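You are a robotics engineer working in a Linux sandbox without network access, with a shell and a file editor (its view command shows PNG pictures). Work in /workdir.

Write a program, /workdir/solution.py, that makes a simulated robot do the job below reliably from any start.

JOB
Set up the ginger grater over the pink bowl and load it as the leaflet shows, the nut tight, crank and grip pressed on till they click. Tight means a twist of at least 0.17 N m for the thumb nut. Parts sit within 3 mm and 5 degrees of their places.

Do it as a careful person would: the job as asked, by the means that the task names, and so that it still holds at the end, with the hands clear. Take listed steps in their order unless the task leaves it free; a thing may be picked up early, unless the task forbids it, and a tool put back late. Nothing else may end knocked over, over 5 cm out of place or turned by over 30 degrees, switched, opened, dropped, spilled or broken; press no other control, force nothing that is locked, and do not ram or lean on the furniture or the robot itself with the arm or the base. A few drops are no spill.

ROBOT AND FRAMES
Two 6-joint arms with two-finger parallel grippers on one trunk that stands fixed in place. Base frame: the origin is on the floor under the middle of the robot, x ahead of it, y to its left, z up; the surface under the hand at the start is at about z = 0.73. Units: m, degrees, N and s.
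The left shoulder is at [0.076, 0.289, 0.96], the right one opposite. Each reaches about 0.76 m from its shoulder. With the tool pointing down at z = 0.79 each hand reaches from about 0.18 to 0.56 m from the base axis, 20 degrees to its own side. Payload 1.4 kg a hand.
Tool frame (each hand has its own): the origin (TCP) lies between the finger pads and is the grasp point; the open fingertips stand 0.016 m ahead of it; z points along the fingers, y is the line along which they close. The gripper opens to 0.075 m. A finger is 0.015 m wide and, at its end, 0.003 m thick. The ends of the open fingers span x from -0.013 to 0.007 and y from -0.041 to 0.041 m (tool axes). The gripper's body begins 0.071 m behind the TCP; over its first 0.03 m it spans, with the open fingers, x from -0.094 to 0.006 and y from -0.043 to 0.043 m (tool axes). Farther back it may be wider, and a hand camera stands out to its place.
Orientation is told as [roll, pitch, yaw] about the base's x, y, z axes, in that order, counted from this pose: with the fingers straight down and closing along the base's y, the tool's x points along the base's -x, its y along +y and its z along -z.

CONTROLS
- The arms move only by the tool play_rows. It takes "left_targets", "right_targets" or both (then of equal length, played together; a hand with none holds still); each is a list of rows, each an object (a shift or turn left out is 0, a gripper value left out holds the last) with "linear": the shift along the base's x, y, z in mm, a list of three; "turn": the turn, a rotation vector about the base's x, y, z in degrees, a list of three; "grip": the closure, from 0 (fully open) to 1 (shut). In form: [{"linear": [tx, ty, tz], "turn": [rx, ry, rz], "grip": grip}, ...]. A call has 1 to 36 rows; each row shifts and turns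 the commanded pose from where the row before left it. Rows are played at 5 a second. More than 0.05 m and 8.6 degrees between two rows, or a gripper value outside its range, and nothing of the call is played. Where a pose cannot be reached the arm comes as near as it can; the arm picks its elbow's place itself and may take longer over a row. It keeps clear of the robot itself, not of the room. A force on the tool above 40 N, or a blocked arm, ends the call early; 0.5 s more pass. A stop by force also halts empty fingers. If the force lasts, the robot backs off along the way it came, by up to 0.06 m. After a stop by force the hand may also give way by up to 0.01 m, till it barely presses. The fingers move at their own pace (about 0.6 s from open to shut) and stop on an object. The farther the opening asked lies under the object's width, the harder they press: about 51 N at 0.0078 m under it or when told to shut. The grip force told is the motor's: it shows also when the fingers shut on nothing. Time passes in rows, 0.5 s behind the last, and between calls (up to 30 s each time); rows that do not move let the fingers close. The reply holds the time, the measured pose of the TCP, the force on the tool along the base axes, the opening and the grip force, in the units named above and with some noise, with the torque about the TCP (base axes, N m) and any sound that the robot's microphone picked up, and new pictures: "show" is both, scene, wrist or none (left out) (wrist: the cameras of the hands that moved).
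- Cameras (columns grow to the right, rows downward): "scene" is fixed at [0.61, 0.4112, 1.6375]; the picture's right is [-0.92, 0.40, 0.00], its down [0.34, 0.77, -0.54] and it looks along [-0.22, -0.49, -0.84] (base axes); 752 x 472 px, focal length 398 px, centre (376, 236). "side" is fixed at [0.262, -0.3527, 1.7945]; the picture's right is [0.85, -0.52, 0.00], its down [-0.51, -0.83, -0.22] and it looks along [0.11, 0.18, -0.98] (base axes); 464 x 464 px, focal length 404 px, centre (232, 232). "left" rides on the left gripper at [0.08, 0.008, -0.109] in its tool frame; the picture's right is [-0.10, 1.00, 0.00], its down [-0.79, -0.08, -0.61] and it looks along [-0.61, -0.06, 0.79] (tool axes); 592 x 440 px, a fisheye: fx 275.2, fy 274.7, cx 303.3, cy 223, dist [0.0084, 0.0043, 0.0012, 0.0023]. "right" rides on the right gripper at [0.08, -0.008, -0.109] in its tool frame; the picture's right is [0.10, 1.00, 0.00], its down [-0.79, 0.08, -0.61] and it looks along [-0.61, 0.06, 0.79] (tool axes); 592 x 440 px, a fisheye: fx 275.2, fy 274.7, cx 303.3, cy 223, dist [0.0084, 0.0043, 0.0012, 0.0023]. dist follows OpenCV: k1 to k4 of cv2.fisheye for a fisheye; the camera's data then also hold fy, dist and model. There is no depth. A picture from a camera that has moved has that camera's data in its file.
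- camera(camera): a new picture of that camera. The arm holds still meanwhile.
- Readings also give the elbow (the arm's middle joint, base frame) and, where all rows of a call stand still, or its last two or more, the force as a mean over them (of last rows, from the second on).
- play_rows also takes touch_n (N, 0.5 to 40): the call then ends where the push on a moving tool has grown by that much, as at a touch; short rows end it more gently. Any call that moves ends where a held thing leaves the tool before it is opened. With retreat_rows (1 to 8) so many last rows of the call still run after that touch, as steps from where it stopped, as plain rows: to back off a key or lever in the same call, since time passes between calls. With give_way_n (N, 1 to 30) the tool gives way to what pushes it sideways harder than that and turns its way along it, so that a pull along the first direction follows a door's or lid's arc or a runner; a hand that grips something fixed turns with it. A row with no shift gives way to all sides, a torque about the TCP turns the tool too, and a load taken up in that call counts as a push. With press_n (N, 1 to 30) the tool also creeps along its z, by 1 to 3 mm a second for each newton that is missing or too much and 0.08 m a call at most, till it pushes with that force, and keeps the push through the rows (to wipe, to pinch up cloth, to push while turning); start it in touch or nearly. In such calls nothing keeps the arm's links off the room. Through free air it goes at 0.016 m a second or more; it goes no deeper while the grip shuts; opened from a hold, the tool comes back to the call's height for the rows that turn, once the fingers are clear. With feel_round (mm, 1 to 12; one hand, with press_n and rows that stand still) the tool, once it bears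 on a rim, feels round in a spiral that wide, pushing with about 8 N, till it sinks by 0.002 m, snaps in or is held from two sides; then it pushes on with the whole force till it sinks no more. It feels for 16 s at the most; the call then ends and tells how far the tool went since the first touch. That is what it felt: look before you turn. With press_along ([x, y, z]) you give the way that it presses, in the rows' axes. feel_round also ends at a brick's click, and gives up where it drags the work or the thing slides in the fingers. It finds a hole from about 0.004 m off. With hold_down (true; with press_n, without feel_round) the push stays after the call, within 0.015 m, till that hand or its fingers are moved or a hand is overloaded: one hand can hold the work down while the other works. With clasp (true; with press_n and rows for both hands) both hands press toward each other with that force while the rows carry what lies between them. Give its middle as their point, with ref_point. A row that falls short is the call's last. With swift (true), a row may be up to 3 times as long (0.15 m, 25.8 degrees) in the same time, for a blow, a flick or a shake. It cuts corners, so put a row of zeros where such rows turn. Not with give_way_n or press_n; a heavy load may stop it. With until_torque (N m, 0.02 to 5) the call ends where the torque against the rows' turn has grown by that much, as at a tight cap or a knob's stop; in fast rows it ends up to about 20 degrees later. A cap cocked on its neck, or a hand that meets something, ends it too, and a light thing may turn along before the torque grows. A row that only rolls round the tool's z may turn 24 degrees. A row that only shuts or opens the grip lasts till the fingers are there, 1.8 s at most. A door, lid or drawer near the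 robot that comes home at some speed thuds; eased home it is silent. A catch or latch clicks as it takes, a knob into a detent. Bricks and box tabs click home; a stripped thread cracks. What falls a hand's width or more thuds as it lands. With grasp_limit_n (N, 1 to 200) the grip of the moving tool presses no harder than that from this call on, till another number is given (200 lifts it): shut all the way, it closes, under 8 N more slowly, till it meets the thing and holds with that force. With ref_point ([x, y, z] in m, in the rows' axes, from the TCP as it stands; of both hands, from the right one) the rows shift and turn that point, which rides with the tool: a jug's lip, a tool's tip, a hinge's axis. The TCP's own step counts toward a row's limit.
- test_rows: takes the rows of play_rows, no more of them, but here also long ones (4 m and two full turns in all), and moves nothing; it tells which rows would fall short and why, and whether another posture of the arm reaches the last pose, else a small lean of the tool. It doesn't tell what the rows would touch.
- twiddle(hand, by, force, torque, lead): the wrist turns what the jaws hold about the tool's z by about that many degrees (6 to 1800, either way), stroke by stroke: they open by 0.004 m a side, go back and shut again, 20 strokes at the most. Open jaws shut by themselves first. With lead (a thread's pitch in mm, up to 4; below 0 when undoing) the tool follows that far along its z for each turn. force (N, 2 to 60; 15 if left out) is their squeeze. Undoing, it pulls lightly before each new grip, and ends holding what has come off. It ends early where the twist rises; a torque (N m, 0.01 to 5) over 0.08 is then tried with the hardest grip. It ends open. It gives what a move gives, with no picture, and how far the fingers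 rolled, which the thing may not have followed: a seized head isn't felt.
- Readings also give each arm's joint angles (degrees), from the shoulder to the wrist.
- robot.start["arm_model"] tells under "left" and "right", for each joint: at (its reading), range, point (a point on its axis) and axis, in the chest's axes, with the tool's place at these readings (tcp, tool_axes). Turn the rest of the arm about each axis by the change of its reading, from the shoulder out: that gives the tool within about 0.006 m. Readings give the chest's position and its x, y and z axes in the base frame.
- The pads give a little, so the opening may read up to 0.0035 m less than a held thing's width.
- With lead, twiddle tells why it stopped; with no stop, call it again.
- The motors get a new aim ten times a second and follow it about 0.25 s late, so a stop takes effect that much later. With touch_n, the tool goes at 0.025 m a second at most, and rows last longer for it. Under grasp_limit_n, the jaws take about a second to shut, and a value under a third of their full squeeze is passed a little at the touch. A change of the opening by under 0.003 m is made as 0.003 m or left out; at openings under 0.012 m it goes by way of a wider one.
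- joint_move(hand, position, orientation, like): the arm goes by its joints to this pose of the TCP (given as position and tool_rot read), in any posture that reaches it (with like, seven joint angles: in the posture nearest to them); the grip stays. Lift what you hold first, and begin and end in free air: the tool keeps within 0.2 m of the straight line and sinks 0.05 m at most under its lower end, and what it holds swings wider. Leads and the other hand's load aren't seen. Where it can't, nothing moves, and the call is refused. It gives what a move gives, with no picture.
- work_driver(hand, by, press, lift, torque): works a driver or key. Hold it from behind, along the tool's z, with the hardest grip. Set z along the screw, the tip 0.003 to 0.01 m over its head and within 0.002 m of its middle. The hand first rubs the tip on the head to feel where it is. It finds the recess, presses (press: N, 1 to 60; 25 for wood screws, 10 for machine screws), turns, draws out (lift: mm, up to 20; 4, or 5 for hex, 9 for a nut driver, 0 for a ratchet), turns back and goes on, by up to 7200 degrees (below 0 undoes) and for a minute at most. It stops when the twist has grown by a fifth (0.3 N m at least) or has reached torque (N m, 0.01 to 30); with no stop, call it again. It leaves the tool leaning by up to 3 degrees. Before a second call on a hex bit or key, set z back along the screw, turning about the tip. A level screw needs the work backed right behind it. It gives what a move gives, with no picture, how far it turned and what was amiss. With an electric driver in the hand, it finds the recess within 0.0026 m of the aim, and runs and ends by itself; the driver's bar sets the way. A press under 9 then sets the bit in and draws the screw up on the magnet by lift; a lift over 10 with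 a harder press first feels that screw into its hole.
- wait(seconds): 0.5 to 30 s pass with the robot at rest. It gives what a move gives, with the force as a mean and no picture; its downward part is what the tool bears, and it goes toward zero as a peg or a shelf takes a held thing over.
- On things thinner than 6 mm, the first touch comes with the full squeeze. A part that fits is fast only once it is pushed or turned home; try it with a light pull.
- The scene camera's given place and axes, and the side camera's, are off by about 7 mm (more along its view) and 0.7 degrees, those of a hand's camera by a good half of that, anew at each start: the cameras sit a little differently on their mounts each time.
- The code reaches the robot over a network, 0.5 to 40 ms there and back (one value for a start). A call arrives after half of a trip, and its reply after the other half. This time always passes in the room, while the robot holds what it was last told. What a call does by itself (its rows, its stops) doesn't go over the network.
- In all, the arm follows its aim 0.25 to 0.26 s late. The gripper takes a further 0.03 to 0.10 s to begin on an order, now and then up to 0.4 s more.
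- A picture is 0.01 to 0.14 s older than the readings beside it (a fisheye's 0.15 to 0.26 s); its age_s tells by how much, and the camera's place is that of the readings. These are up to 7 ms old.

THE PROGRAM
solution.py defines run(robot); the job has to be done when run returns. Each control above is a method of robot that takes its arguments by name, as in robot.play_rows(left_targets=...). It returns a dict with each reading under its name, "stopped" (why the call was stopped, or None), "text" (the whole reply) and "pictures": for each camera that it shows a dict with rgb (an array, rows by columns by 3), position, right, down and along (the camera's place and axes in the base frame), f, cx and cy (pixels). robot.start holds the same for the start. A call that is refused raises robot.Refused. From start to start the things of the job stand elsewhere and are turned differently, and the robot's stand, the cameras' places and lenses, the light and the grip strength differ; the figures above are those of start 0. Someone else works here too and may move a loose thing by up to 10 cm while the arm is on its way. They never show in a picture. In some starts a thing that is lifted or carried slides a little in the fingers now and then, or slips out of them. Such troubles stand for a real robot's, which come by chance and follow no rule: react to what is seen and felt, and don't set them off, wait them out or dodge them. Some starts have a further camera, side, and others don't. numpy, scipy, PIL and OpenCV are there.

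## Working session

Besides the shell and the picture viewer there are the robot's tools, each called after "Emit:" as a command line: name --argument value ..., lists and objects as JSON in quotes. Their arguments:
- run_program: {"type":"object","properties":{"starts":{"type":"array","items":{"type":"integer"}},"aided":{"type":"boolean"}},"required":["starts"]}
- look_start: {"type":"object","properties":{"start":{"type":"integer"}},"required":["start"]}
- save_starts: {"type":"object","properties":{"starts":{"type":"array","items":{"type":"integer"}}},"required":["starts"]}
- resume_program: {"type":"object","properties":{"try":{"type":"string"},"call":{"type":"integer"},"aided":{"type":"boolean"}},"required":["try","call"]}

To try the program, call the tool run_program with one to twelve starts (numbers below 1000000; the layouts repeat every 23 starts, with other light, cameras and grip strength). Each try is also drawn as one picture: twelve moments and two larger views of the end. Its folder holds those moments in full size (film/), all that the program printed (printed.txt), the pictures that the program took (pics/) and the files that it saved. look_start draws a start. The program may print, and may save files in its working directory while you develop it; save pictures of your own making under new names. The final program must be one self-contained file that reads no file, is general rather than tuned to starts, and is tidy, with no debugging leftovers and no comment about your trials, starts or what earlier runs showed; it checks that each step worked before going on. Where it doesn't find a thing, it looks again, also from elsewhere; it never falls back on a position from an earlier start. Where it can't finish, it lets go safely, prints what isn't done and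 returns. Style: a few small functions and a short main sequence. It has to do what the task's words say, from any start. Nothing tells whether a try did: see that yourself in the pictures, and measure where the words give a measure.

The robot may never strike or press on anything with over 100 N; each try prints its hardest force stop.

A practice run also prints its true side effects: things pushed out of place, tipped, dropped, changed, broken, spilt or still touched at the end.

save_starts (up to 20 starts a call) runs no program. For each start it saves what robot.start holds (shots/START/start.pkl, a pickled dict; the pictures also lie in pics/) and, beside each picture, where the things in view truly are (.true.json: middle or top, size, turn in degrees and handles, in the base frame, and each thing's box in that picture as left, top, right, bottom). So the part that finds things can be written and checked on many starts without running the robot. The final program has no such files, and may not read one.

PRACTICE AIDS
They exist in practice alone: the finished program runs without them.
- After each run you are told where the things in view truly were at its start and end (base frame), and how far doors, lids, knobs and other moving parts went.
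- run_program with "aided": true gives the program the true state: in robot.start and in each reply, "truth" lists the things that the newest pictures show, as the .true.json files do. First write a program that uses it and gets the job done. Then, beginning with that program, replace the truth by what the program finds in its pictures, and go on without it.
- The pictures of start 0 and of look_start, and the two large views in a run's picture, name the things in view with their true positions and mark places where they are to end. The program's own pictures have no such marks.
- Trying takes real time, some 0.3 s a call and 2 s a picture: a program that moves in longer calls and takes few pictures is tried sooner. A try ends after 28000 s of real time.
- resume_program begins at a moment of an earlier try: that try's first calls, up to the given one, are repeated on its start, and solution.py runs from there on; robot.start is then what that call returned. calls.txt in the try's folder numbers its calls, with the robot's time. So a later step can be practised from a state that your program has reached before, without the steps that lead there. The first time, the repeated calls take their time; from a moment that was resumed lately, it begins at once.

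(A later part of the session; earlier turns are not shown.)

```bash
cd /workdir/dev; N=330 PAD=30 python3 show.py 076_start183 927:crank 936:crank 954:crank 1045:crank 1046:drum 1046:crank; cd ..; X="> travel\|set_jaws\|> take_hold\| grp \|LAG" C=120 ./L 076_start183 1111 1300 | awk '/pick right crank/{f=1} /STEP grip/{exit} f' | head -50;  X="> travel\|set_jaws\|> take_hold\| grp \|LAG" C=120 ./L 076_start183 821 925 | tail -18
```

```text
1120 > pick right crank [39.9 11.8 7. -10.7 122. -122.] 14
1124 see r crank 0.97 112 d [-0.2 -0.6 -0.6 0.4 0.1 -0.4] sd 4.36
1126 see r crank 0.95 123 d [-0.2 -0.6 -0.5 0.3 0.1 -0.4] sd 0.99
1128 see r crank 0.91 124 d [0.7 0.3 -0.2 0.1 0.2 -0.2] sd 0.81
1134 see r crank 0.91 90 d [2.5 2.7 -0.5 0.2 -0.3 -0.2] sd 2.26
1136 > back_drum _
1139 see l drum 0.81 88 d [-1. 0.2 -0.3 -0.1 -0.1 -0.] sd 1.48
1141 see l drum 0.82 98 d [0.8 -0. -0.3 -0. -0.3 -0.] sd 1.16
1143 see l drum 0.87 116 d [-1.2 0.2 -0. -0.3 0.3 -0.1] sd 0.92
1152 slid 3.14 of 20 F 5.75
1153 > insert right _
1154 > enter right _ 6.90
1155 see r drum 0.84 60 d [-0.4 0.8 0.4 0.3 0.4 -0.1] sd 2.17
1155 see r crank 0.87 85 d [0. 0.1 0.3 -0.2 0.2 0.] sd 0.48
1155 > frame_mouth right _
1156 see l drum 0.85 85 d [-0.5 -0.4 -0.4 0.5 -0.2 0.] sd 1.34
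1156 see l crank 0.77 30 d [0.7 0.1 0.5 -0.1 -0. 0.5] sd 1.08
1157 see l drum 0.85 81 d [-0.2 -0.1 0. 0.1 -0. -0.] sd 0.45
1160 see l drum 0.83 77 d [-0.2 -0.1 -0. 0. -0.1 -0.] sd 0.35
1160 see l crank 0.44 12 d [0.1 0.2 0.2 -0.1 -0.1 0.4] sd 0.69
1161 see r drum 0.86 61 d [-0.1 0.3 -0.2 -0.1 0. -0.] sd 0.66
1161 see r crank 0.86 85 d [-0.1 0. 0.1 -0.1 0.1 -0.1] sd 0.33
1164 see l drum 0.87 82 d [-0.2 -0. -0. 0. -0.1 -0.] sd 0.29
1164 see l crank 0.45 12 d [-0.4 0.1 0.3 -0.1 -0.2 0.1] sd 0.60
1165 see r drum 0.72 35 d [0. 1.2 0.3 0. -0.1 -0.1] sd 0.51
1165 see r crank 0.88 86 d [-0.1 0.1 0.1 -0.1 0.1 0.] sd 0.28
1167 miss [-1. 0.2 15. 0.2 0.2 -0.1]
1170 slid 8.35 of 8.06 F 0.47
1170 miss [-0.7 0.5 6.8 -0.6 0.3 -0.2]
1171 miss [-0.3 0.5 6.8 -0.8 0.3 -0.3]
1176 slid 7.00 of 10.79 F 5.71
1176 miss [-1. 0.3 -0. -1.4 0.5 -0.6]
1176 > let_go right drum
1179 > confirm _
1179 miss [-0.7 -0. 2.2 -1.8 0.6 -0.4]
1180 see l drum 0.87 83 d [-0.1 -0. -0. 0.1 -0.1 0.] sd 0.57
1180 see l crank 0.59 25 d [-0.3 -0.4 -1.4 0.7 -0.7 -3.6] sd 4.01
1181 see r drum 0.85 26 d [-0.5 -0.3 -0. -0.1 -0.1 0.] sd 1.41
1181 see r crank 0.89 102 d [0.9 -0.2 1. -1. 0.5 -2.8] sd 1.85
1181 > press_crank right crank
1185 see r housing 0.82 130 d [1.8 -0.9 1.1 -0.7 0.5 0.4] sd 2.10
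1185 see r crank 0.79 82 d [0.4 -0.3 -1.3 0. 0.1 -1.5] sd 1.17
1187 see r housing 0.84 148 d [-0.7 -2. 0.6 -0.2 0.2 0.2] sd 1.19
1187 see r crank 0.76 82 d [-0.2 0.1 -1.2 0.1 0.1 -0.7] sd 0.80
1189 see r housing 0.77 147 d [-0.3 -1.3 -0.6 -0.3 -0.2 0.1] sd 1.04
1189 see r crank 0.78 74 d [-0.2 -0.1 -0.8 -0.1 -0. -0.5] sd 0.70
1198 slid 7.43 of 15 F 2.88
1206 !! play_rows None heard: snap
1208 SNAP 7 cpu 175.58 t 1506.80
 879 slid 6.45 of 16 F 4.69
 879 > let_go left _
 882 > inspect crank
 884 > scan _
 884 see l crank 0.83 121 d [2.2 -0.3 -1.4 0.1 1. -0.5] sd 10.22
 884 > find crank
 885 > pick right crank [27.9 11.3 7. -20.5 116.4 -116.4] 14
 889 see r crank 0.92 93 d [1.3 0.1 1.5 -0.3 -0.3 0.1] sd 6.85
 891 see r crank 0.92 105 d [-0. 0.5 1.1 0. -0.1 -0.3] sd 1.19
 893 see r crank 0.93 114 d [0.8 0.8 -0.8 -0. 0. -0.3] sd 0.98
 901 see r crank 0.89 75 d [-0.8 0.4 0.6 -0.5 0.2 -0.1] sd 2.25
 904 > back_drum _
 907 see l drum 0.74 80 d [-0.8 0.4 -0.6 0.1 -0.3 0.] sd 1.56
 909 see l drum 0.80 85 d [-1.3 0. -0.8 -0.2 0.3 -0.] sd 1.29
 911 see l drum 0.85 110 d [-1. 0.1 -0.4 -0.1 0. -0.] sd 1.02
 923 slid 3.03 of 20 F 8.78
 924 > insert right _
 925 > enter right _ 6.90
```

View /workdir/v/a.png

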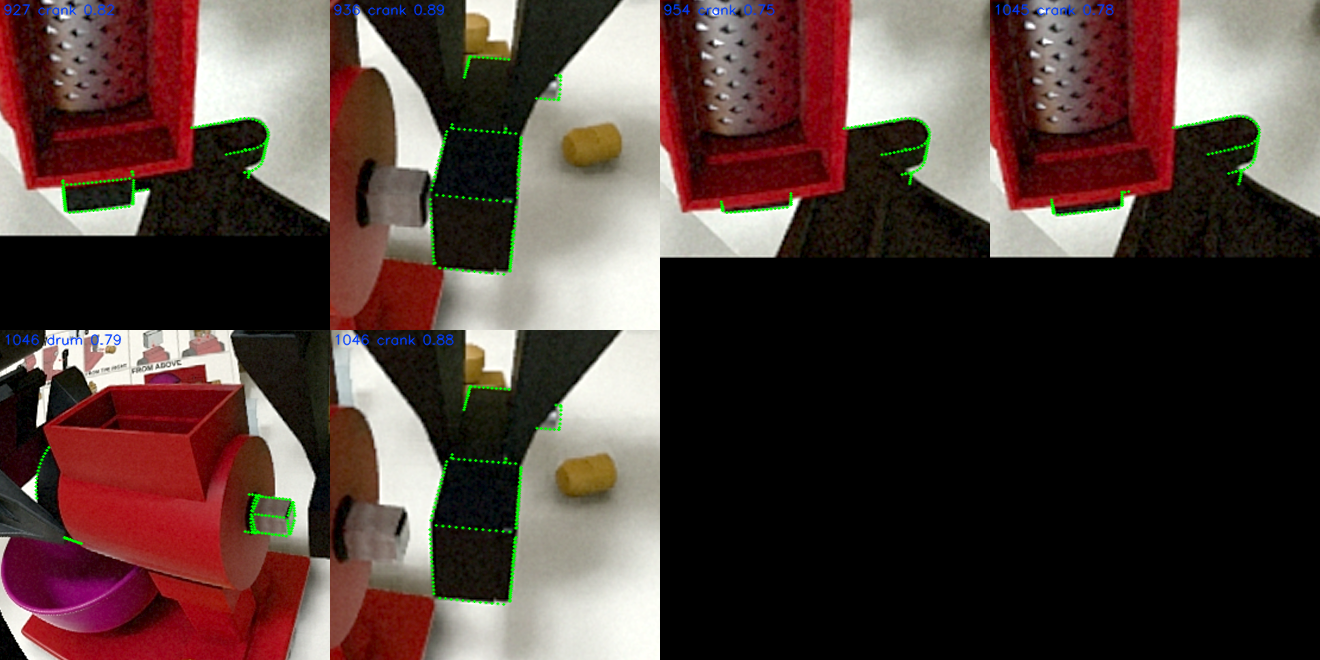

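```bash
cd /workdir/dev; python3 - <<'E'
from sub import *
sub('75','turn("z", 1.2 * math.sin(touch) - 137.5 * touch)','turn("z", (1 + touch / 4) * math.sin(touch) - 137.5 * touch)')
E
cp -r ../src ../old/src_077; python3 build.py; python3 lint.py; cp ../solution.py ../old/solution_077.py; python3 build.py m
```

```text
unused globals []
max line 148
```

Emit:
run_program --starts '[196,197,198,199,216,223,224,225,226,227,228,229]'

```text
start 196: the program ran to its end; ended at 1555 s after 1116 calls; force stops 0; side effects: none; picture: runs/077_start196/film.png
truly, at the start (base frame, m): grater base middle [0.314, -0.065, 0.745], turned -139.0 degrees; catch bowl middle [0.517, 0.066, 0.76], turned 4.0 degrees; grater column middle [0.247, -0.318, 0.765], turned 35.0 degrees; drum housing middle [0.511, -0.307, 0.778], turned 79.0 degrees; grating drum middle [0.393, 0.21, 0.764], turned 94.0 degrees; feed hopper middle [0.631, -0.495, 0.758], turned 117.0 degrees; ginger chunk middle [0.271, 0.215, 0.748], turned 103.0 degrees; ginger chunk middle [0.557, 0.303, 0.748], turned -171.0 degrees; pusher middle [0.409, -0.431, 0.764], turned -115.0 degrees; thumb nut middle [0.325, -0.378, 0.739], turned 123.0 degrees; grater crank middle [0.507, -0.408, 0.74], turned -6.0 degrees; crank grip middle [0.403, -0.567, 0.742], turned -13.0 degrees; drum cradle middle [0.392, 0.22, 0.742], turned -86.0 degrees
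truly, at the end (base frame, m): grater base middle [0.362, -0.07, 0.745], turned -115.0 degrees; catch bowl middle [0.378, -0.035, 0.774], turned -34.0 degrees; grater column middle [0.326, -0.119, 0.779], turned -115.0 degrees; drum housing middle [0.338, -0.119, 0.844], turned -115.0 degrees; grating drum middle [0.339, -0.116, 0.847], turned 155.0 degrees; feed hopper middle [0.338, -0.117, 0.907], turned -115.0 degrees; ginger chunk middle [0.342, -0.106, 0.89], turned 4.0 degrees; ginger chunk middle [0.333, -0.129, 0.89], turned 10.0 degrees; pusher middle [0.338, -0.117, 0.943], turned -115.0 degrees; thumb nut middle [0.289, -0.102, 0.76], turned 170.0 degrees; grater crank middle [0.313, -0.169, 0.821], turned 158.0 degrees; crank grip middle [0.305, -0.183, 0.792], turned -25.0 degrees; drum cradle middle [0.391, 0.219, 0.742], turned -86.0 degrees
column: the column slipped out of the fingers
The grater is set up and loaded.

start 197: the program ran to its end; ended at 1737 s after 1269 calls; force stops 0; side effects: none; picture: runs/077_start197/film.png
truly, at the start (base frame, m): grater base middle [0.372, -0.073, 0.745], turned -8.0 degrees; catch bowl middle [0.537, 0.326, 0.76], turned -97.0 degrees; grater column middle [0.62, -0.236, 0.765], turned 117.0 degrees; drum housing middle [0.605, -0.354, 0.778], turned 29.0 degrees; grating drum middle [0.402, 0.154, 0.764], turned 84.0 degrees; feed hopper middle [0.56, -0.039, 0.758], turned 68.0 degrees; ginger chunk middle [0.228, 0.285, 0.748], turned 10.0 degrees; ginger chunk middle [0.318, 0.269, 0.748], turned 168.0 degrees; pusher middle [0.389, -0.486, 0.764], turned -87.0 degrees; thumb nut middle [0.457, -0.429, 0.739], turned 77.0 degrees; grater crank middle [0.376, -0.292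, 0.74], turned -133.0 degrees; crank grip middle [0.231, -0.269, 0.742], turned -157.0 degrees; drum cradle middle [0.403, 0.163, 0.742], turned -96.0 degrees
truly, at the end (base frame, m): grater base middle [0.366, -0.028, 0.745], turned -103.0 degrees; catch bowl middle [0.375, 0.01, 0.774], turned -129.0 degrees; grater column middle [0.341, -0.084, 0.779], turned -103.0 degrees; drum housing middle [0.353, -0.081, 0.844], turned -102.0 degrees; grating drum middle [0.354, -0.078, 0.847], turned 168.0 degrees; feed hopper middle [0.353, -0.079, 0.907], turned 78.0 degrees; ginger chunk middle [0.356, -0.063, 0.89], turned 86.0 degrees; ginger chunk middle [0.349, -0.095, 0.89], turned -130.0 degrees; pusher middle [0.352, -0.078, 0.943], turned 78.0 degrees; thumb nut middle [0.302, -0.075, 0.76], turned 104.0 degrees; grater crank middle [0.34, -0.136, 0.821], turned 170.0 degrees; crank grip middle [0.335, -0.151, 0.792], turned -12.0 degrees; drum cradle middle [0.402, 0.163, 0.742], turned -96.0 degrees
The grater is set up and loaded.

start 198: the program ran to its end; ended at 1483 s after 1114 calls; force stops 0; side effects: none; picture: runs/077_start198/film.png
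truly, at the start (base frame, m): grater base middle [0.378, 0.079, 0.745], turned -89.0 degrees; catch bowl middle [0.455, 0.298, 0.76], turned 96.0 degrees; grater column middle [0.229, 0.131, 0.765], turned 26.0 degrees; drum housing middle [0.314, -0.349, 0.778], turned -145.0 degrees; grating drum middle [0.242, 0.312, 0.764], turned 93.0 degrees; feed hopper middle [0.411, -0.251, 0.758], turned 25.0 degrees; ginger chunk middle [0.385, 0.429, 0.748], turned 81.0 degrees; ginger chunk middle [0.425, 0.52, 0.748], turned -131.0 degrees; pusher middle [0.416, -0.51, 0.764], turned -77.0 degrees; thumb nut middle [0.31, -0.095, 0.739], turned -9.0 degrees; grater crank middle [0.502, -0.07, 0.74], turned 125.0 degrees; crank grip middle [0.209, -0.234, 0.742], turned 64.0 degrees; drum cradle middle [0.242, 0.321, 0.742], turned -87.0 degrees; leaflet middle [0.693, 0.051, 0.863], turned -89.0 degrees
truly, at the end (base frame, m): grater base middle [0.368, 0.096, 0.745], turned -99.0 degrees; catch bowl middle [0.375, 0.134, 0.774], turned 68.0 degrees; grater column middle [0.347, 0.038, 0.779], turned -98.0 degrees; drum housing middle [0.358, 0.042, 0.844], turned -97.0 degrees; grating drum middle [0.359, 0.046, 0.847], turned 173.0 degrees; feed hopper middle [0.358, 0.044, 0.907], turned 84.0 degrees; ginger chunk middle [0.356, 0.034, 0.89], turned 121.0 degrees; ginger chunk middle [0.358, 0.059, 0.89], turned 119.0 degrees; pusher middle [0.358, 0.044, 0.942], turned 84.0 degrees; thumb nut middle [0.307, 0.045, 0.76], turned 10.0 degrees; grater crank middle [0.349, -0.014, 0.821], turned 176.0 degrees; crank grip middle [0.345, -0.029, 0.793], turned -7.0 degrees; drum cradle middle [0.242, 0.321, 0.742], turned -87.0 degrees
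The grater is set up and loaded.

start 199: the program ran to its end; ended at 1710 s after 1284 calls; force stops 0; side effects: none; picture: runs/077_start199/film.png
truly, at the start (base frame, m): grater base middle [0.438, 0.086, 0.745], turned -152.0 degrees; catch bowl middle [0.591, -0.075, 0.76], turned -80.0 degrees; grater column middle [0.358, -0.083, 0.765], turned -136.0 degrees; drum housing middle [0.517, -0.224, 0.778], turned 133.0 degrees; grating drum middle [0.74, 0.228, 0.764], turned 36.0 degrees; feed hopper middle [0.428, -0.364, 0.758], turned 60.0 degrees; ginger chunk middle [0.629, 0.142, 0.748], turned -41.0 degrees; ginger chunk middle [0.603, 0.307, 0.748], turned -175.0 degrees; pusher middle [0.304, -0.36, 0.764], turned 130.0 degrees; thumb nut middle [0.408, -0.204, 0.739], turned 86.0 degrees; grater crank middle [0.26, -0.179, 0.74], turned 17.0 degrees; crank grip middle [0.183, -0.261, 0.742], turned -23.0 degrees; leaflet middle [0.71, -0.288, 0.863], turned -136.0 degrees
truly, at the end (base frame, m): grater base middle [0.42, 0.026, 0.745], turned -101.0 degrees; catch bowl middle [0.428, 0.065, 0.774], turned -44.0 degrees; grater column middle [0.397, -0.031, 0.779], turned -101.0 degrees; drum housing middle [0.409, -0.028, 0.844], turned -99.0 degrees; grating drum middle [0.409, -0.025, 0.847], turned 171.0 degrees; feed hopper middle [0.409, -0.026, 0.907], turned 82.0 degrees; ginger chunk middle [0.409, -0.016, 0.89], turned -20.0 degrees; ginger chunk middle [0.406, -0.04, 0.89], turned 176.0 degrees; pusher middle [0.408, -0.025, 0.943], turned 82.0 degrees; thumb nut middle [0.357, -0.023, 0.76], turned 134.0 degrees; grater crank middle [0.399, -0.084, 0.821], turned 174.0 degrees; crank grip middle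 [0.395, -0.099, 0.792], turned -9.0 degrees; tape measure middle [0.382, -0.594, 0.763], turned -123.0 degrees
The grater is set up and loaded.

start 216: the program ran to its end; ended at 2092 s after 1523 calls; force stops 0; side effects: none; picture: runs/077_start216/film.png
truly, at the start (base frame, m): grater base middle [0.479, 0.054, 0.745], turned 15.0 degrees; catch bowl middle [0.552, 0.291, 0.76], turned 167.0 degrees; grater column middle [0.687, 0.073, 0.765], turned 140.0 degrees; drum housing middle [0.507, -0.124, 0.778], turned 38.0 degrees; grating drum middle [0.422, 0.237, 0.764], turned 95.0 degrees; feed hopper middle [0.644, -0.088, 0.758], turned 83.0 degrees; ginger chunk middle [0.665, 0.273, 0.748], turned 76.0 degrees; ginger chunk middle [0.672, 0.339, 0.748], turned -54.0 degrees; pusher middle [0.399, -0.319, 0.764], turned 121.0 degrees; thumb nut middle [0.468, -0.216, 0.739], turned -148.0 degrees; grater crank middle [0.774, -0.304, 0.74], turned 92.0 degrees; crank grip middle [0.555, -0.297, 0.742], turned -34.0 degrees; drum cradle middle [0.421, 0.247, 0.742], turned -85.0 degrees
truly, at the end (base frame, m): grater base middle [0.417, 0.01, 0.745], turned -100.0 degrees; catch bowl middle [0.422, 0.047, 0.775], turned 160.0 degrees; grater column middle [0.395, -0.047, 0.779], turned -100.0 degrees; drum housing middle [0.407, -0.043, 0.844], turned -98.0 degrees; grating drum middle [0.407, -0.04, 0.847], turned 172.0 degrees; feed hopper middle [0.407, -0.041, 0.907], turned 82.0 degrees; ginger chunk middle [0.408, -0.031, 0.89], turned 101.0 degrees; ginger chunk middle [0.406, -0.055, 0.89], turned -60.0 degrees; pusher middle [0.407, -0.041, 0.943], turned 82.0 degrees; thumb nut middle [0.355, -0.04,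 0.76], turned -84.0 degrees; grater crank middle [0.397, -0.099, 0.821], turned 175.0 degrees; crank grip middle [0.393, -0.115, 0.792], turned -8.0 degrees; drum cradle middle [0.42, 0.246, 0.742], turned -84.0 degrees
The grater is set up and loaded.

start 223: the program ran to its end; ended at 1747 s after 1276 calls; force stops 0; side effects: none; picture: runs/077_start223/film.png
truly, at the start (base frame, m): grater base middle [0.484, -0.047, 0.745], turned 44.0 degrees; catch bowl middle [0.529, 0.176, 0.76], turned -6.0 degrees; grater column middle [0.365, -0.483, 0.765], turned -26.0 degrees; drum housing middle [0.634, -0.313, 0.778], turned 67.0 degrees; grating drum middle [0.4, 0.175, 0.764], turned 89.0 degrees; feed hopper middle [0.371, -0.24, 0.758], turned 3.0 degrees; ginger chunk middle [0.463, 0.394, 0.748], turned 107.0 degrees; ginger chunk middle [0.319, 0.124, 0.748], turned -106.0 degrees; pusher middle [0.463, -0.373, 0.764], turned -152.0 degrees; thumb nut middle [0.528, -0.38, 0.739], turned -138.0 degrees; grater crank middle [0.586, -0.595, 0.74], turned -78.0 degrees; crank grip middle [0.558, -0.27, 0.742], turned -89.0 degrees; drum cradle middle [0.4, 0.185, 0.742], turned -92.0 degrees
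truly, at the end (base frame, m): grater base middle [0.398, -0.015, 0.745], turned -105.0 degrees; catch bowl middle [0.408, 0.021, 0.775], turned -18.0 degrees; grater column middle [0.371, -0.07, 0.779], turned -105.0 degrees; drum housing middle [0.383, -0.068, 0.844], turned -105.0 degrees; grating drum middle [0.384, -0.065, 0.847], turned 165.0 degrees; feed hopper middle [0.384, -0.066, 0.907], turned -105.0 degrees; ginger chunk middle [0.385, -0.058, 0.89], turned 35.0 degrees; ginger chunk middle [0.378, -0.082, 0.89], turned -169.0 degrees; pusher middle [0.383, -0.065, 0.943], turned -105.0 degrees; thumb nut middle [0.332, -0.06, 0.76], turned -6.0 degrees; grater crank middle [0.366, -0.122, 0.821], turned 167.0 degrees; crank grip middle [0.36, -0.137, 0.792], turned -15.0 degrees; drum cradle middle [0.4, 0.184, 0.742], turned -92.0 degrees
The grater is set up and loaded.

start 224: the program ran to its end; ended at 1904 s after 1333 calls; force stops 0; side effects: none; picture: runs/077_start224/film.png
truly, at the start (base frame, m): grater base middle [0.58, 0.055, 0.745], turned 33.0 degrees; catch bowl middle [0.553, 0.39, 0.76], turned 89.0 degrees; grater column middle [0.381, -0.352, 0.765], turned -62.0 degrees; drum housing middle [0.655, -0.125, 0.778], turned -84.0 degrees; grating drum middle [0.399, 0.312, 0.764], turned 71.0 degrees; feed hopper middle [0.531, -0.121, 0.758], turned 170.0 degrees; ginger chunk middle [0.472, 0.527, 0.748], turned -168.0 degrees; ginger chunk middle [0.428, 0.417, 0.748], turned -170.0 degrees; pusher middle [0.373, -0.239, 0.764], turned 116.0 degrees; thumb nut middle [0.571, -0.43, 0.739], turned 42.0 degrees; grater crank middle [0.363, 0.056, 0.74], turned 157.0 degrees; crank grip middle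 [0.37, -0.081, 0.742], turned 97.0 degrees; drum cradle middle [0.402, 0.321, 0.742], turned -109.0 degrees
truly, at the end (base frame, m): grater base middle [0.406, 0.024, 0.745], turned -105.0 degrees; catch bowl middle [0.417, 0.062, 0.774], turned 57.0 degrees; grater column middle [0.38, -0.031, 0.779], turned -105.0 degrees; drum housing middle [0.392, -0.028, 0.844], turned -105.0 degrees; grating drum middle [0.393, -0.025, 0.847], turned 165.0 degrees; feed hopper middle [0.392, -0.026, 0.907], turned 75.0 degrees; ginger chunk middle [0.395, -0.015, 0.89], turned 132.0 degrees; ginger chunk middle [0.388, -0.039, 0.89], turned 90.0 degrees; pusher middle [0.391, -0.025, 0.943], turned -105.0 degrees; thumb nut middle [0.341, -0.021, 0.76], turned 18.0 degrees; grater crank middle [0.378, -0.083, 0.821], turned 172.0 degrees; crank grip middle [0.374, -0.098, 0.792], turned -15.0 degrees; drum cradle middle [0.402, 0.321, 0.742], turned -109.0 degrees
setting the base in reach: a move was stopped: stopped in row 5 (left hand): the arm was blocked; the commanded pose is now the measured one
setting the base in reach: a move was stopped: stopped in row 4 (right hand): the held thing left the tool; the commanded pose is now the measured one
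thumb nut: the nut is not where it was
housing: the robot was in its own way
The grater is set up and loaded.

start 225: the program ran to its end; ended at 1824 s after 1276 calls; force stops 1, the hardest at 40 N; side effects: none; picture: runs/077_start225/film.png
truly, at the start (base frame, m): grater base middle [0.567, 0.038, 0.745], turned 84.0 degrees; catch bowl middle [0.468, 0.241, 0.76], turned 104.0 degrees; grater column middle [0.467, -0.174, 0.765], turned 178.0 degrees; drum housing middle [0.562, -0.192, 0.778], turned -53.0 degrees; grating drum middle [0.3, 0.147, 0.764], turned 75.0 degrees; feed hopper middle [0.348, -0.215, 0.758], turned 173.0 degrees; ginger chunk middle [0.45, 0.476, 0.748], turned -124.0 degrees; ginger chunk middle [0.349, 0.506, 0.748], turned 148.0 degrees; pusher middle [0.621, -0.315, 0.764], turned -43.0 degrees; thumb nut middle [0.407, -0.043, 0.739], turned -77.0 degrees; grater crank middle [0.33, -0.065, 0.74], turned -132.0 degrees; crank grip middle [0.514, -0.404, 0.742], turned 61.0 degrees; drum cradle middle [0.303, 0.156, 0.742], turned -105.0 degrees
truly, at the end (base frame, m): grater base middle [0.408, 0.029, 0.745], turned -111.0 degrees; catch bowl middle [0.423, 0.065, 0.774], turned 99.0 degrees; grater column middle [0.376, -0.023, 0.779], turned -111.0 degrees; drum housing middle [0.388, -0.022, 0.844], turned -110.0 degrees; grating drum middle [0.389, -0.019, 0.847], turned 160.0 degrees; feed hopper middle [0.389, -0.021, 0.907], turned -110.0 degrees; ginger chunk middle [0.384, -0.032, 0.89], turned 171.0 degrees; ginger chunk middle [0.391, -0.008, 0.89], turned 38.0 degrees; pusher middle [0.389, -0.02, 0.943], turned 70.0 degrees; thumb nut middle [0.338, -0.009, 0.76], turned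 153.0 degrees; grater crank middle [0.367, -0.075, 0.821], turned 163.0 degrees; crank grip middle [0.36, -0.089, 0.792], turned -20.0 degrees; drum cradle middle [0.303, 0.156, 0.742], turned -105.0 degrees
setting the base in reach: a move was stopped: stopped in row 1 (left hand): the force on the tool passed its limit at 40 N (the readings are from after the stop); the commanded pose is now the measured one
The grater is set up and loaded.

start 226: the program ran to its end; ended at 1691 s after 1259 calls; force stops 0; side effects: none; picture: runs/077_start226/film.png
truly, at the start (base frame, m): grater base middle [0.422, -0.044, 0.745], turned 4.0 degrees; catch bowl middle [0.578, 0.127, 0.76], turned 168.0 degrees; grater column middle [0.312, -0.368, 0.765], turned 74.0 degrees; drum housing middle [0.621, -0.024, 0.778], turned 141.0 degrees; grating drum middle [0.312, 0.133, 0.764], turned 74.0 degrees; feed hopper middle [0.548, -0.26, 0.758], turned 52.0 degrees; ginger chunk middle [0.678, 0.285, 0.748], turned -171.0 degrees; ginger chunk middle [0.613, 0.381, 0.748], turned 154.0 degrees; pusher middle [0.659, -0.377, 0.764], turned 49.0 degrees; thumb nut middle [0.418, -0.252, 0.739], turned -25.0 degrees; grater crank middle [0.347, -0.164, 0.74], turned 171.0 degrees; crank grip middle [0.462, -0.336, 0.742], turned -41.0 degrees; drum cradle middle [0.315, 0.142, 0.742], turned -106.0 degrees
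truly, at the end (base frame, m): grater base middle [0.37, -0.052, 0.745], turned -105.0 degrees; catch bowl middle [0.381, -0.015, 0.774], turned 111.0 degrees; grater column middle [0.343, -0.107, 0.779], turned -105.0 degrees; drum housing middle [0.355, -0.104, 0.844], turned -105.0 degrees; grating drum middle [0.356, -0.101, 0.847], turned 165.0 degrees; feed hopper middle [0.355, -0.103, 0.907], turned 75.0 degrees; ginger chunk middle [0.358, -0.093, 0.89], turned 53.0 degrees; ginger chunk middle [0.353, -0.117, 0.89], turned 93.0 degrees; pusher middle [0.355, -0.104, 0.942], turned 75.0 degrees; thumb nut middle [0.304, -0.096, 0.76], turned -164.0 degrees; grater crank middle [0.338, -0.158, 0.821], turned 167.0 degrees; crank grip middle [0.331, -0.173, 0.793], turned -15.0 degrees; drum cradle middle [0.315, 0.141, 0.742], turned -106.0 degrees
The grater is set up and loaded.

start 227: the program ran to its end; ended at 1775 s after 1309 calls; force stops 0; side effects: none; picture: runs/077_start227/film.png
truly, at the start (base frame, m): grater base middle [0.478, -0.023, 0.745], turned -99.0 degrees; catch bowl middle [0.651, 0.141, 0.76], turned -89.0 degrees; grater column middle [0.395, -0.372, 0.765], turned 150.0 degrees; drum housing middle [0.502, -0.23, 0.778], turned -22.0 degrees; grating drum middle [0.367, 0.224, 0.764], turned 108.0 degrees; feed hopper middle [0.593, -0.354, 0.758], turned 13.0 degrees; ginger chunk middle [0.544, 0.408, 0.748], turned 89.0 degrees; ginger chunk middle [0.554, 0.207, 0.748], turned -13.0 degrees; pusher middle [0.5, -0.328, 0.764], turned -70.0 degrees; thumb nut middle [0.545, -0.483, 0.739], turned 17.0 degrees; grater crank middle [0.644, 0.018, 0.74], turned -111.0 degrees; crank grip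 middle [0.674, -0.348, 0.742], turned -26.0 degrees; drum cradle middle [0.364, 0.233, 0.742], turned -72.0 degrees
truly, at the end (base frame, m): grater base middle [0.44, -0.029, 0.745], turned -118.0 degrees; catch bowl middle [0.459, 0.005, 0.775], turned -106.0 degrees; grater column middle [0.402, -0.077, 0.779], turned -118.0 degrees; drum housing middle [0.414, -0.077, 0.844], turned -118.0 degrees; grating drum middle [0.415, -0.074, 0.847], turned 152.0 degrees; feed hopper middle [0.415, -0.076, 0.907], turned 62.0 degrees; ginger chunk middle [0.407, -0.09, 0.89], turned 16.0 degrees; ginger chunk middle [0.417, -0.067, 0.89], turned -23.0 degrees; pusher middle [0.415, -0.075, 0.943], turned 62.0 degrees; thumb nut middle [0.366, -0.059, 0.76], turned 64.0 degrees; grater crank middle [0.385, -0.126, 0.821], turned 154.0 degrees; crank grip middle [0.376, -0.139, 0.792], turned -28.0 degrees; drum cradle middle [0.363, 0.233, 0.742], turned -72.0 degrees
The grater is set up and loaded.

start 228: the program ran to its end; ended at 1905 s after 1427 calls; force stops 0; side effects: none; picture: runs/077_start228/film.png
truly, at the start (base frame, m): grater base middle [0.552, 0.015, 0.745], turned -74.0 degrees; catch bowl middle [0.474, 0.266, 0.76], turned 166.0 degrees; grater column middle [0.517, -0.198, 0.765], turned -78.0 degrees; drum housing middle [0.395, -0.273, 0.778], turned 159.0 degrees; grating drum middle [0.306, 0.158, 0.764], turned 101.0 degrees; feed hopper middle [0.585, -0.391, 0.758], turned 70.0 degrees; ginger chunk middle [0.275, 0.333, 0.748], turned -165.0 degrees; ginger chunk middle [0.63, 0.198, 0.748], turned -43.0 degrees; pusher middle [0.312, -0.431, 0.764], turned 5.0 degrees; thumb nut middle [0.343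, -0.074, 0.739], turned 154.0 degrees; grater crank middle [0.641, -0.295, 0.74], turned 63.0 degrees; crank grip middle [0.379, -0.183, 0.742], turned 48.0 degrees; drum cradle middle [0.304, 0.167, 0.742], turned -79.0 degrees
truly, at the end (base frame, m): grater base middle [0.381, 0.046, 0.745], turned -103.0 degrees; catch bowl middle [0.39, 0.083, 0.774], turned 150.0 degrees; grater column middle [0.356, -0.01, 0.779], turned -103.0 degrees; drum housing middle [0.368, -0.007, 0.844], turned -106.0 degrees; grating drum middle [0.369, -0.003, 0.847], turned 164.0 degrees; feed hopper middle [0.368, -0.005, 0.907], turned -105.0 degrees; ginger chunk middle [0.372, 0.01, 0.89], turned 27.0 degrees; ginger chunk middle [0.366, -0.015, 0.89], turned 44.0 degrees; pusher middle [0.368, -0.005, 0.942], turned 76.0 degrees; thumb nut middle [0.317, -0.001, 0.76], turned 11.0 degrees; grater crank middle [0.351, -0.06, 0.821], turned 167.0 degrees; crank grip middle [0.343, -0.075, 0.793], turned -16.0 degrees; drum cradle middle [0.292, 0.171, 0.742], turned -90.0 degrees
first ginger: the ginger has toppled in the hopper
The grater is set up and loaded.

start 229: the program ran to its end; ended at 1804 s after 1302 calls; force stops 0; side effects: none; picture: runs/077_start229/film.png
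truly, at the start (base frame, m): grater base middle [0.512, 0.019, 0.745], turned 115.0 degrees; catch bowl middle [0.529, 0.32, 0.76], turned -81.0 degrees; grater column middle [0.424, -0.284, 0.765], turned -122.0 degrees; drum housing middle [0.665, -0.446, 0.778], turned 174.0 degrees; grating drum middle [0.365, 0.291, 0.764], turned 58.0 degrees; feed hopper middle [0.661, -0.12, 0.758], turned -95.0 degrees; ginger chunk middle [0.395, 0.491, 0.748], turned -21.0 degrees; ginger chunk middle [0.685, 0.235, 0.748], turned -59.0 degrees; pusher middle [0.62, -0.231, 0.764], turned -101.0 degrees; thumb nut middle [0.558, -0.224, 0.739], turned -71.0 degrees; grater crank middle [0.341, 0.05, 0.74], turned 153.0 degrees; crank grip middle [0.559, -0.386, 0.742], turned 102.0 degrees; drum cradle middle [0.37, 0.299, 0.742], turned -122.0 degrees
truly, at the end (base frame, m): grater base middle [0.43, -0.056, 0.745], turned -111.0 degrees; catch bowl middle [0.445, -0.02, 0.774], turned -113.0 degrees; grater column middle [0.398, -0.108, 0.779], turned -111.0 degrees; drum housing middle [0.411, -0.107, 0.844], turned -110.0 degrees; grating drum middle [0.412, -0.104, 0.847], turned 160.0 degrees; feed hopper middle [0.411, -0.106, 0.907], turned -110.0 degrees; ginger chunk middle [0.407, -0.115, 0.89], turned -176.0 degrees; ginger chunk middle [0.414, -0.092, 0.89], turned -46.0 degrees; pusher middle [0.41, -0.105, 0.943], turned -110.0 degrees; thumb nut middle [0.36, -0.094, 0.76], turned 155.0 degrees; grater crank middle [0.39, -0.159, 0.821], turned 162.0 degrees; crank grip middle [0.383, -0.174, 0.792], turned -20.0 degrees; drum cradle middle [0.37, 0.299, 0.742], turned -122.0 degrees
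bowl: the bowl is not where it was
The grater is set up and loaded.
```

```bash
cd /workdir; ./B 077_start225 'force on the tool' 16 | cut -c1-200; echo; ./B 077_start224 'arm was blocked' 14 | cut -c1-200; echo;  ./B 077_start224 'held thing left' 8 | cut -c1-200; echo; ./B 077_start224 'own way' 8 | cut -c1-220; cat B
```

```text
 238 > travel right [16.8 27.7 96.8 43.6 19.6 57.8]
 240 see r hopper 0.87 111 d [1. -1.1 -0.5 0.5 -0.1 0.] sd 6.66
 240 see r crank 0.90 62 d [2.2 -0.1 2.2 0.4 -1.1 0.] sd 9.56
 240 see r grip 0.86 15 d [0.2 -0.7 -1.1 -0. 0.1 -0.1] sd 3.97
 240 see r nut 0.94 21 d [-0.6 -0.6 1.1 -0.1 -0.1 -0.1] sd 4.82
 240 see r grip 0.86 15 d [-0.3 -0.4 -0.2 0. -0. 0.] sd 0.97
 240 see r nut 0.94 21 d [0. 0.1 0.2 -0. -0.1 0.] sd 1.14
 240 see r base 0.95 382 d [7.4 4.2 -1. 0.1 0.1 -0.7] sd 15.22
 240 plan [390.4 -13.8] -114.97 (0 398 31 -110) ()
 240 > drag _ 0 .. ..
 240 > travel right [-20. -10. 110. 65. 0. 0.]
 242 > travel left [-51.1 48.2 74.1 39.9 11.5 -42.9]
 244 see l base 0.96 400 d [-0.2 -1.3 0.6 -0.3 -0. 0.] sd 6.22
 246 see l base 0.93 388 d [-1.8 1.2 -1. 0.1 0. 0.2] sd 1.15
 248 see l base 0.92 370 d [-0.1 0.1 -1.4 0. -0.1 -0.] sd 0.97
 254 !! play_rows stopped in row 1 (left hand): the force on the tool passed its limit at 40 N (the readings are fr
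 254 SETBACK a move was stopped: stopped in row 1 (left hand): the force on the tool passed its limit at 40 N (the 

 84 see l base 0.97 414 d [-0. -0. 0. 0. -0.1 0.] sd 0.71
 84 see l bowl 0.80 37 d [0.5 -0.3 -0.7 -0.2 -0.2 0.] sd 1.42
 84 see l drum 0.87 72 d [0.3 -0.2 0.1 0.3 0.2 0.1] sd 1.33
 84 see l ginger 0.86 20 d [0.5 -0.1 0.1 0.2 0.1 -0.] sd 0.90
 84 see l ginger 0.86 20 d [0.2 -0.1 0.1 0.2 0.1 -0.] sd 0.76
 84 plan [547.4 174.4] 59.86 (1 487 70 0) (0 522 42 -18) (1 381 93 -93) ()
 84 > drag _ 1 .. ..
 85 > travel left [-7.1 52.4 70.8 26. -11.3 18.3]
 87 see l base 0.92 329 d [0.8 0.8 0.6 -0. 0.3 -0.] sd 3.97
 89 see l base 0.95 327 d [0. 0.1 -0.6 -0.1 0. 0.] sd 1.19
 91 see l base 0.93 309 d [-1.6 -2.7 0.3 -0.2 0.1 0.2] sd 1.08
 103 !! play_rows stopped in row 5 (left hand): the arm was blocked; the commanded pose is now the measured one sto
 103 hauled [-17.8 -87.8 0.2] of [-75.4 -182. 0.] align 1.00 w 5.30 F [-0. 0. -0.]
 103 > let_go left
 106 SETBACK a move was stopped: stopped in row 5 (left hand): the arm was blocked; the commanded pose is now the m

 158 > travel left [20. -10. 110. 65. 0. 0.]
 160 > travel right [26.5 57.8 59.9 28.8 7.6 -17.8]
 162 see r base 0.87 309 d [0.8 -2.8 1.9 1.2 0.4 -0.3] sd 8.49
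 164 see r base 0.83 296 d [0.3 -0.8 -0.4 0.2 -0.1 -0.1] sd 1.30
 166 see r base 0.82 266 d [-0.1 0.1 0.7 0.1 -0. 0.1] sd 1.25
 184 !! play_rows stopped in row 4 (right hand): the held thing left the tool; the commanded pose is now the measur
 184 hauled [-295.2 94.4 -1.2] of [-237.4 63.3 0.] align 0.91 w 0.00 F [-0. -0. -0.]
 184 > let_go right
 187 SETBACK a move was stopped: stopped in row 4 (right hand): the held thing left the tool; the commanded pose is

 751 see l column 0.82 89 d [1.6 -0.1 -0.9 0.2 0.1 -0.3] sd 1.49
 751 see l housing 0.82 192 d [-1.3 2.3 -0.9 -0.4 0.3 -0.1] sd 1.13
 752 see l column 0.79 84 d [0.7 -0.3 -0.1 0.2 0. -0.1] sd 0.53
 755 see l column 0.70 53 d [0.3 -0.3 0. 0.1 0.1 -0.] sd 0.56
 755 see l housing 0.84 203 d [-1.4 -0.3 0.1 -0.1 0.6 0.] sd 1.05
 756 see r column 0.72 34 d [-0.7 0.3 0.2 -0. -0.1 0.] sd 0.59
 756 see r housing 0.89 181 d [-0. -0.2 -0. 0. -0. 0.1] sd 0.28
 758 !! play_rows None right : row 1 (row 1: the arm would meet the other arm; short by 0.003 m and 0.0 degrees)
 758 SETBACK the robot was in its own way
#!/bin/bash
# B run pattern n : the n lines before each matching setback
X="${X:-set_jaws\|> take_hold\|> insert\|grp \|> scan\|> find\|> frame_m}" C=${C:-115} /workdir/L $1 | grep -m${M:-1} -B$3 "SETBACK.*$2"
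```

```bash
cd /workdir; X="zzz" C=200 ./L 077_start225 248 275 | grep -v " see .*\(hopper\|crank\|grip\|nut\|ginger\|drum\|bowl\|pusher\|column\|housing\)"; cd dev; python3 - <<'E'
from load import *
for run,lo,hi in (('077_start225',247,262),('077_start224',93,104)):
    R=pickle.load(open(f'/workdir/runs/{run}/rec.pkl','rb'))
    print(run)
    for n,side,a0,r0,a1,r1,t in R[2]:
        if lo<=n<=hi: print(n,side,'aim',links(side,a1)[-1][:3,3],'read',links(side,r1)[-1][:3,3],'d',a1-r1,'r',r1)
E
N=440 PAD=5 python3 show.py 077_start225 248:base
```

```text
 0 STEP finding the parts
 0 > travel left [20. -10. 110. 65. 0. 0.]
 248 see l base 0.92 370 d [-0.1 0.1 -1.4 0. -0.1 -0.] sd 0.97
 253 > set_jaws left 0 200
 254 !! play_rows stopped in row 1 (left hand): the force on the tool passed its limit at 40 N (the readings are from after the stop); the commanded pose is now the measured one stopped in row 1 (left
 254 SETBACK a move was stopped: stopped in row 1 (left hand): the force on the tool passed its limit at 40 N (the readings are from after the stop); the commanded pose is now the measured one
 254 > let_go left
 255 > set_jaws left 21.60
 257 > inspect base
 257 > travel left [20. -10. 110. 65. 0. 0.]
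 258 > travel right [56.6 37.3 77.6 36.5 -21. -57.6]
 260 > scan _
 260 see r base 0.98 427 d [0. 1.3 2.4 0.1 -0.1 -0.1] sd 7.38
 260 > find base
 260 plan [389.9 -13.3] -114.97 (0 398 31 -110) ()
 260 > drag _ 0 .. ..
 260 > travel right [-20. -10. 110. 65. 0. 0.]
 261 > take_hold left base [61. 26.4 32.8 -131.9 101.2 23.3] 8
 261 > set_jaws left 32
 262 > travel left [-50.9 48.3 74. 39.9 11.4 -42.9]
 264 see l base 0.96 400 d [1.7 -0.4 1.3 0. -0.1 -0.2] sd 5.93
 266 see l base 0.92 387 d [-2.4 0.4 -0.9 0. 0.2 0.3] sd 1.09
 268 see l base 0.91 368 d [0.1 0.7 -0.1 0.1 -0.1 0.1] sd 0.93
 270 > set_jaws left 0 200
077_start225
247 left aim [395.85 -89.06 766.77] read [395.6 -89.8 768.8] d [ 0.14  0.34 -0.21  0.07 -0.27  0.36] r [-49.69  55.47  71.66  34.53  11.28 -41.85]
249 left aim [393.71 -87.58 765.86] read [395.6 -89.6 768.6] d [ 0.06  0.09  0.4  -0.03 -0.3   0.32] r [-49.68  55.58  71.47  34.75  11.29 -41.87]
250 left aim [392.86 -86.71 764.78] read [395.8 -89.7 769. ] d [ 0.08  0.23  0.44  0.16 -0.36  0.16] r [-49.65  55.44  71.67  34.48  11.18 -41.52]
251 left aim [391.86 -85.75 763.38] read [395.1 -89.3 768.3] d [ 0.12  0.19  0.68  0.01 -0.44  0.06] r [-49.68  55.58  71.52  34.77  11.17 -41.52]
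252 left aim [391.41 -85.12 762.54] read [394.8 -89.6 768.6] d [ 0.18  0.26  0.79 -0.01 -0.45 -0.02] r [-49.71  55.5   71.62  34.69  11.11 -41.53]
253 left aim [391.19 -84.24 761.46] read [394.9 -89.3 768.3] d [ 0.21  0.24  1.03 -0.21 -0.52  0.27] r [-49.67  55.58  71.51  34.85  11.15 -41.9 ]
255 left aim [395.1 -88.6 769.2] read [395.1 -88.5 768.9] d [-0.01 -0.01 -0.05  0.06  0.   -0.01] r [-49.61  55.45  71.6   34.91  11.15 -41.66]
257 left aim [378.76 -84.9  812.29] read [380.  -83.5 809. ] d [-0.28 -0.3  -0.22  0.45  0.26 -0.36] r [-50.54  48.88  74.16  39.38  11.27 -42.55]
258 left aim [290.74 383.98 993.03] read [291.6 383.1 991.8] d [ 0.4  -0.   -0.29  0.39 -0.28  0.29] r [ 19.6  -10.   110.29  64.61   0.28  -0.29]
259 right aim [419.85  73.61 920.27] read [420.6  70.7 923.9] d [ 0.3   0.65 -0.22 -0.27 -0.12 -0.3 ] r [ 56.25  36.66  77.83  36.77 -20.89 -57.32]
261 right aim [ 290.74 -383.98  993.03] read [ 291.7 -383.1  991.6] d [-0.2  -0.02 -0.32  0.44 -0.18  0.29] r [-19.8   -9.98 110.32  64.56   0.18  -0.29]
077_start224
93 left aim [626.51 195.96 766.48] read [631.4 199.8 767.6] d [-0.48 -0.46  0.95  0.1   0.23 -0.38] r [ -8.07  62.43  61.81  24.24 -11.01  17.15]
94 left aim [624.98 195.19 766.01] read [631.3 199.3 768.1] d [-0.45 -0.1   0.24  1.11 -0.07 -0.37] r [ -8.17  62.03  62.63  23.44 -10.81  17.07]
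95 left aim [623.53 194.82 765.17] read [627.8 198.8 767.5] d [-0.47  0.19 -0.17  0.93  0.14 -0.4 ] r [ -8.13  62.01  62.49  24.48 -11.29  17.1 ]
96 left aim [624.9  194.82 764.75] read [627.3 199.  767.5] d [-0.47  0.26 -0.01  0.18  0.18 -0.4 ] r [ -8.14  62.24  61.9   25.26 -11.21  17.09]
98 left aim [586.67 127.   759.54] read [626.1 190.7 768.4] d [-4.55  0.32  0.87  3.75 -8.36 -2.18] r [-9.22 61.71 62.87 24.17 -9.8  14.88]
99 left aim [582.86 118.78 760.07] read [625.9 187.  768.3] d [-4.8   0.38  0.67  4.32 -9.38 -2.31] r [ -9.5   61.66  63.1   23.74 -10.07  14.69]
100 left aim [573.74  90.66 762.03] read [625.1 162.4 769.1] d [ -5.14   0.07   0.78   5.24 -10.62  -1.89] r [-12.07  61.47  63.85  21.58  -8.75  11.8 ]
101 left aim [566.72  86.33 760.13] read [621.6 150.4 768.6] d [ -4.57   0.32   0.38   6.67 -10.36  -2.61] r [-13.    61.31  64.4   21.03  -9.93  12.26]
102 left aim [556.62  65.86 759.56] read [617.1 131.2 768.9] d [ -4.93   0.03   1.     6.52 -10.65  -2.47] r [-15.22  61.23  64.57  20.56  -8.32   9.79]
104 left aim [609.3 108.  769.2] read [609.2 108.1 769.1] d [-0.03  0.01 -0.05  0.03  0.06  0.06] r [-18.07  60.72  65.62  19.55  -6.3    8.05]
```

```bash
cd /workdir/dev; python3 build.py; python3 lint.py; cd ..; cmp solution.py old/solution_077.py && echo same; sed -n 1,95p solution.py; grep -n "#" solution.py | grep -v "^[0-9]*:# -----" ; grep -n -i "open(\|pickle\|truth\|imwrite\|trial\|start [0-9]\|debug\|print(" solution.py; python3 -m pyflakes solution.py 2>&1 | head; wc solution.py
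```

```text
unused globals []
max line 148
same
"""Assembles the ginger grater. Lengths are in mm, angles in degrees, poses are 4 x 4 matrices."""
import contextlib
import functools
import itertools
import math

import cv2
import numpy as np
from scipy.sparse.csgraph import dijkstra
from scipy.spatial import ConvexHull
from scipy.spatial.distance import cdist

TABLE = 730.0
EYE = np.eye(4)


class Setback(Exception):
    """A step did not work out."""


class Blocked(Setback):
    """An arm does not get to where it was to go."""


# ---------------------------------------------------------------- poses

def shift(x=0.0, y=0.0, z=0.0):
    pose = np.zeros(np.broadcast(x, y, z).shape + (4, 4)) + EYE
    pose[..., 0, 3], pose[..., 1, 3], pose[..., 2, 3] = x, y, z
    return pose


def turn(axis, angle):
    i, j = {"x": (1, 2), "y": (2, 0), "z": (0, 1)}[axis]
    pose = np.zeros(np.shape(angle) + (4, 4)) + EYE
    pose[..., i, i] = pose[..., j, j] = np.cos(np.radians(angle))
    pose[..., j, i] = np.sin(np.radians(angle))
    pose[..., i, j] = -pose[..., j, i]
    return pose


inv = np.linalg.inv


def at(pose, points):
    origin = pose[:3, 3] if pose.ndim == 2 else pose[..., None, :3, 3]
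    return np.asarray(points, float) @ pose[..., :3, :3].swapaxes(-1, -2) + origin


def from_step(step):
    """The pose for a step: a shift and a rotation vector, six numbers in all."""
    pose = shift(*step[:3])
    pose[:3, :3] = cv2.Rodrigues(np.radians(np.asarray(step[3:], float)))[0]
    return pose


def to_step(pose):
    return np.r_[pose[:3, 3], np.degrees(cv2.Rodrigues(pose[:3, :3])[0].ravel())]


def carry(pose):
    """The matrix that turns a small step in the pose's own axes into the same step in the outer axes."""
    matrix = np.kron(np.eye(2), pose[:3, :3])
    matrix[:3, 3:] = np.radians(np.cross(pose[:3, 3], pose[:3, :3].T).T)
    return matrix


def on_table(x, y, yaw=0.0):
    return shift(x, y, TABLE) @ turn("z", yaw)


def yaw_of(pose):
    return np.degrees(np.arctan2(pose[..., 1, 0], pose[..., 0, 0]))


def wrap(angle, period=360):
    return (angle + period / 2) % period - period / 2


def norm(vectors):
    return np.sqrt((np.asarray(vectors) ** 2).sum(-1))


def unit(vectors):
    return np.asarray(vectors) / (norm(vectors)[..., None] + 1e-12)


def spread(*deviations):
    """A covariance from six standard deviations, or from one for shifts and one for turns."""
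    return np.diag(np.square(np.repeat(deviations, 6 // len(deviations)).astype(float)))


# ---------------------------------------------------------------- the arms' geometry

SHOULDER = {"left": np.array([60.0, 300, 960]), "right": np.array([60.0, -300, 960])}
2251:            print(f"{name}: {trouble}")
2263:    print("Not done: " + ", ".join(left) if left else "The grater is set up and loaded.")
python3.13: No module named pyflakes
  2263  13989 111808 solution.py
```

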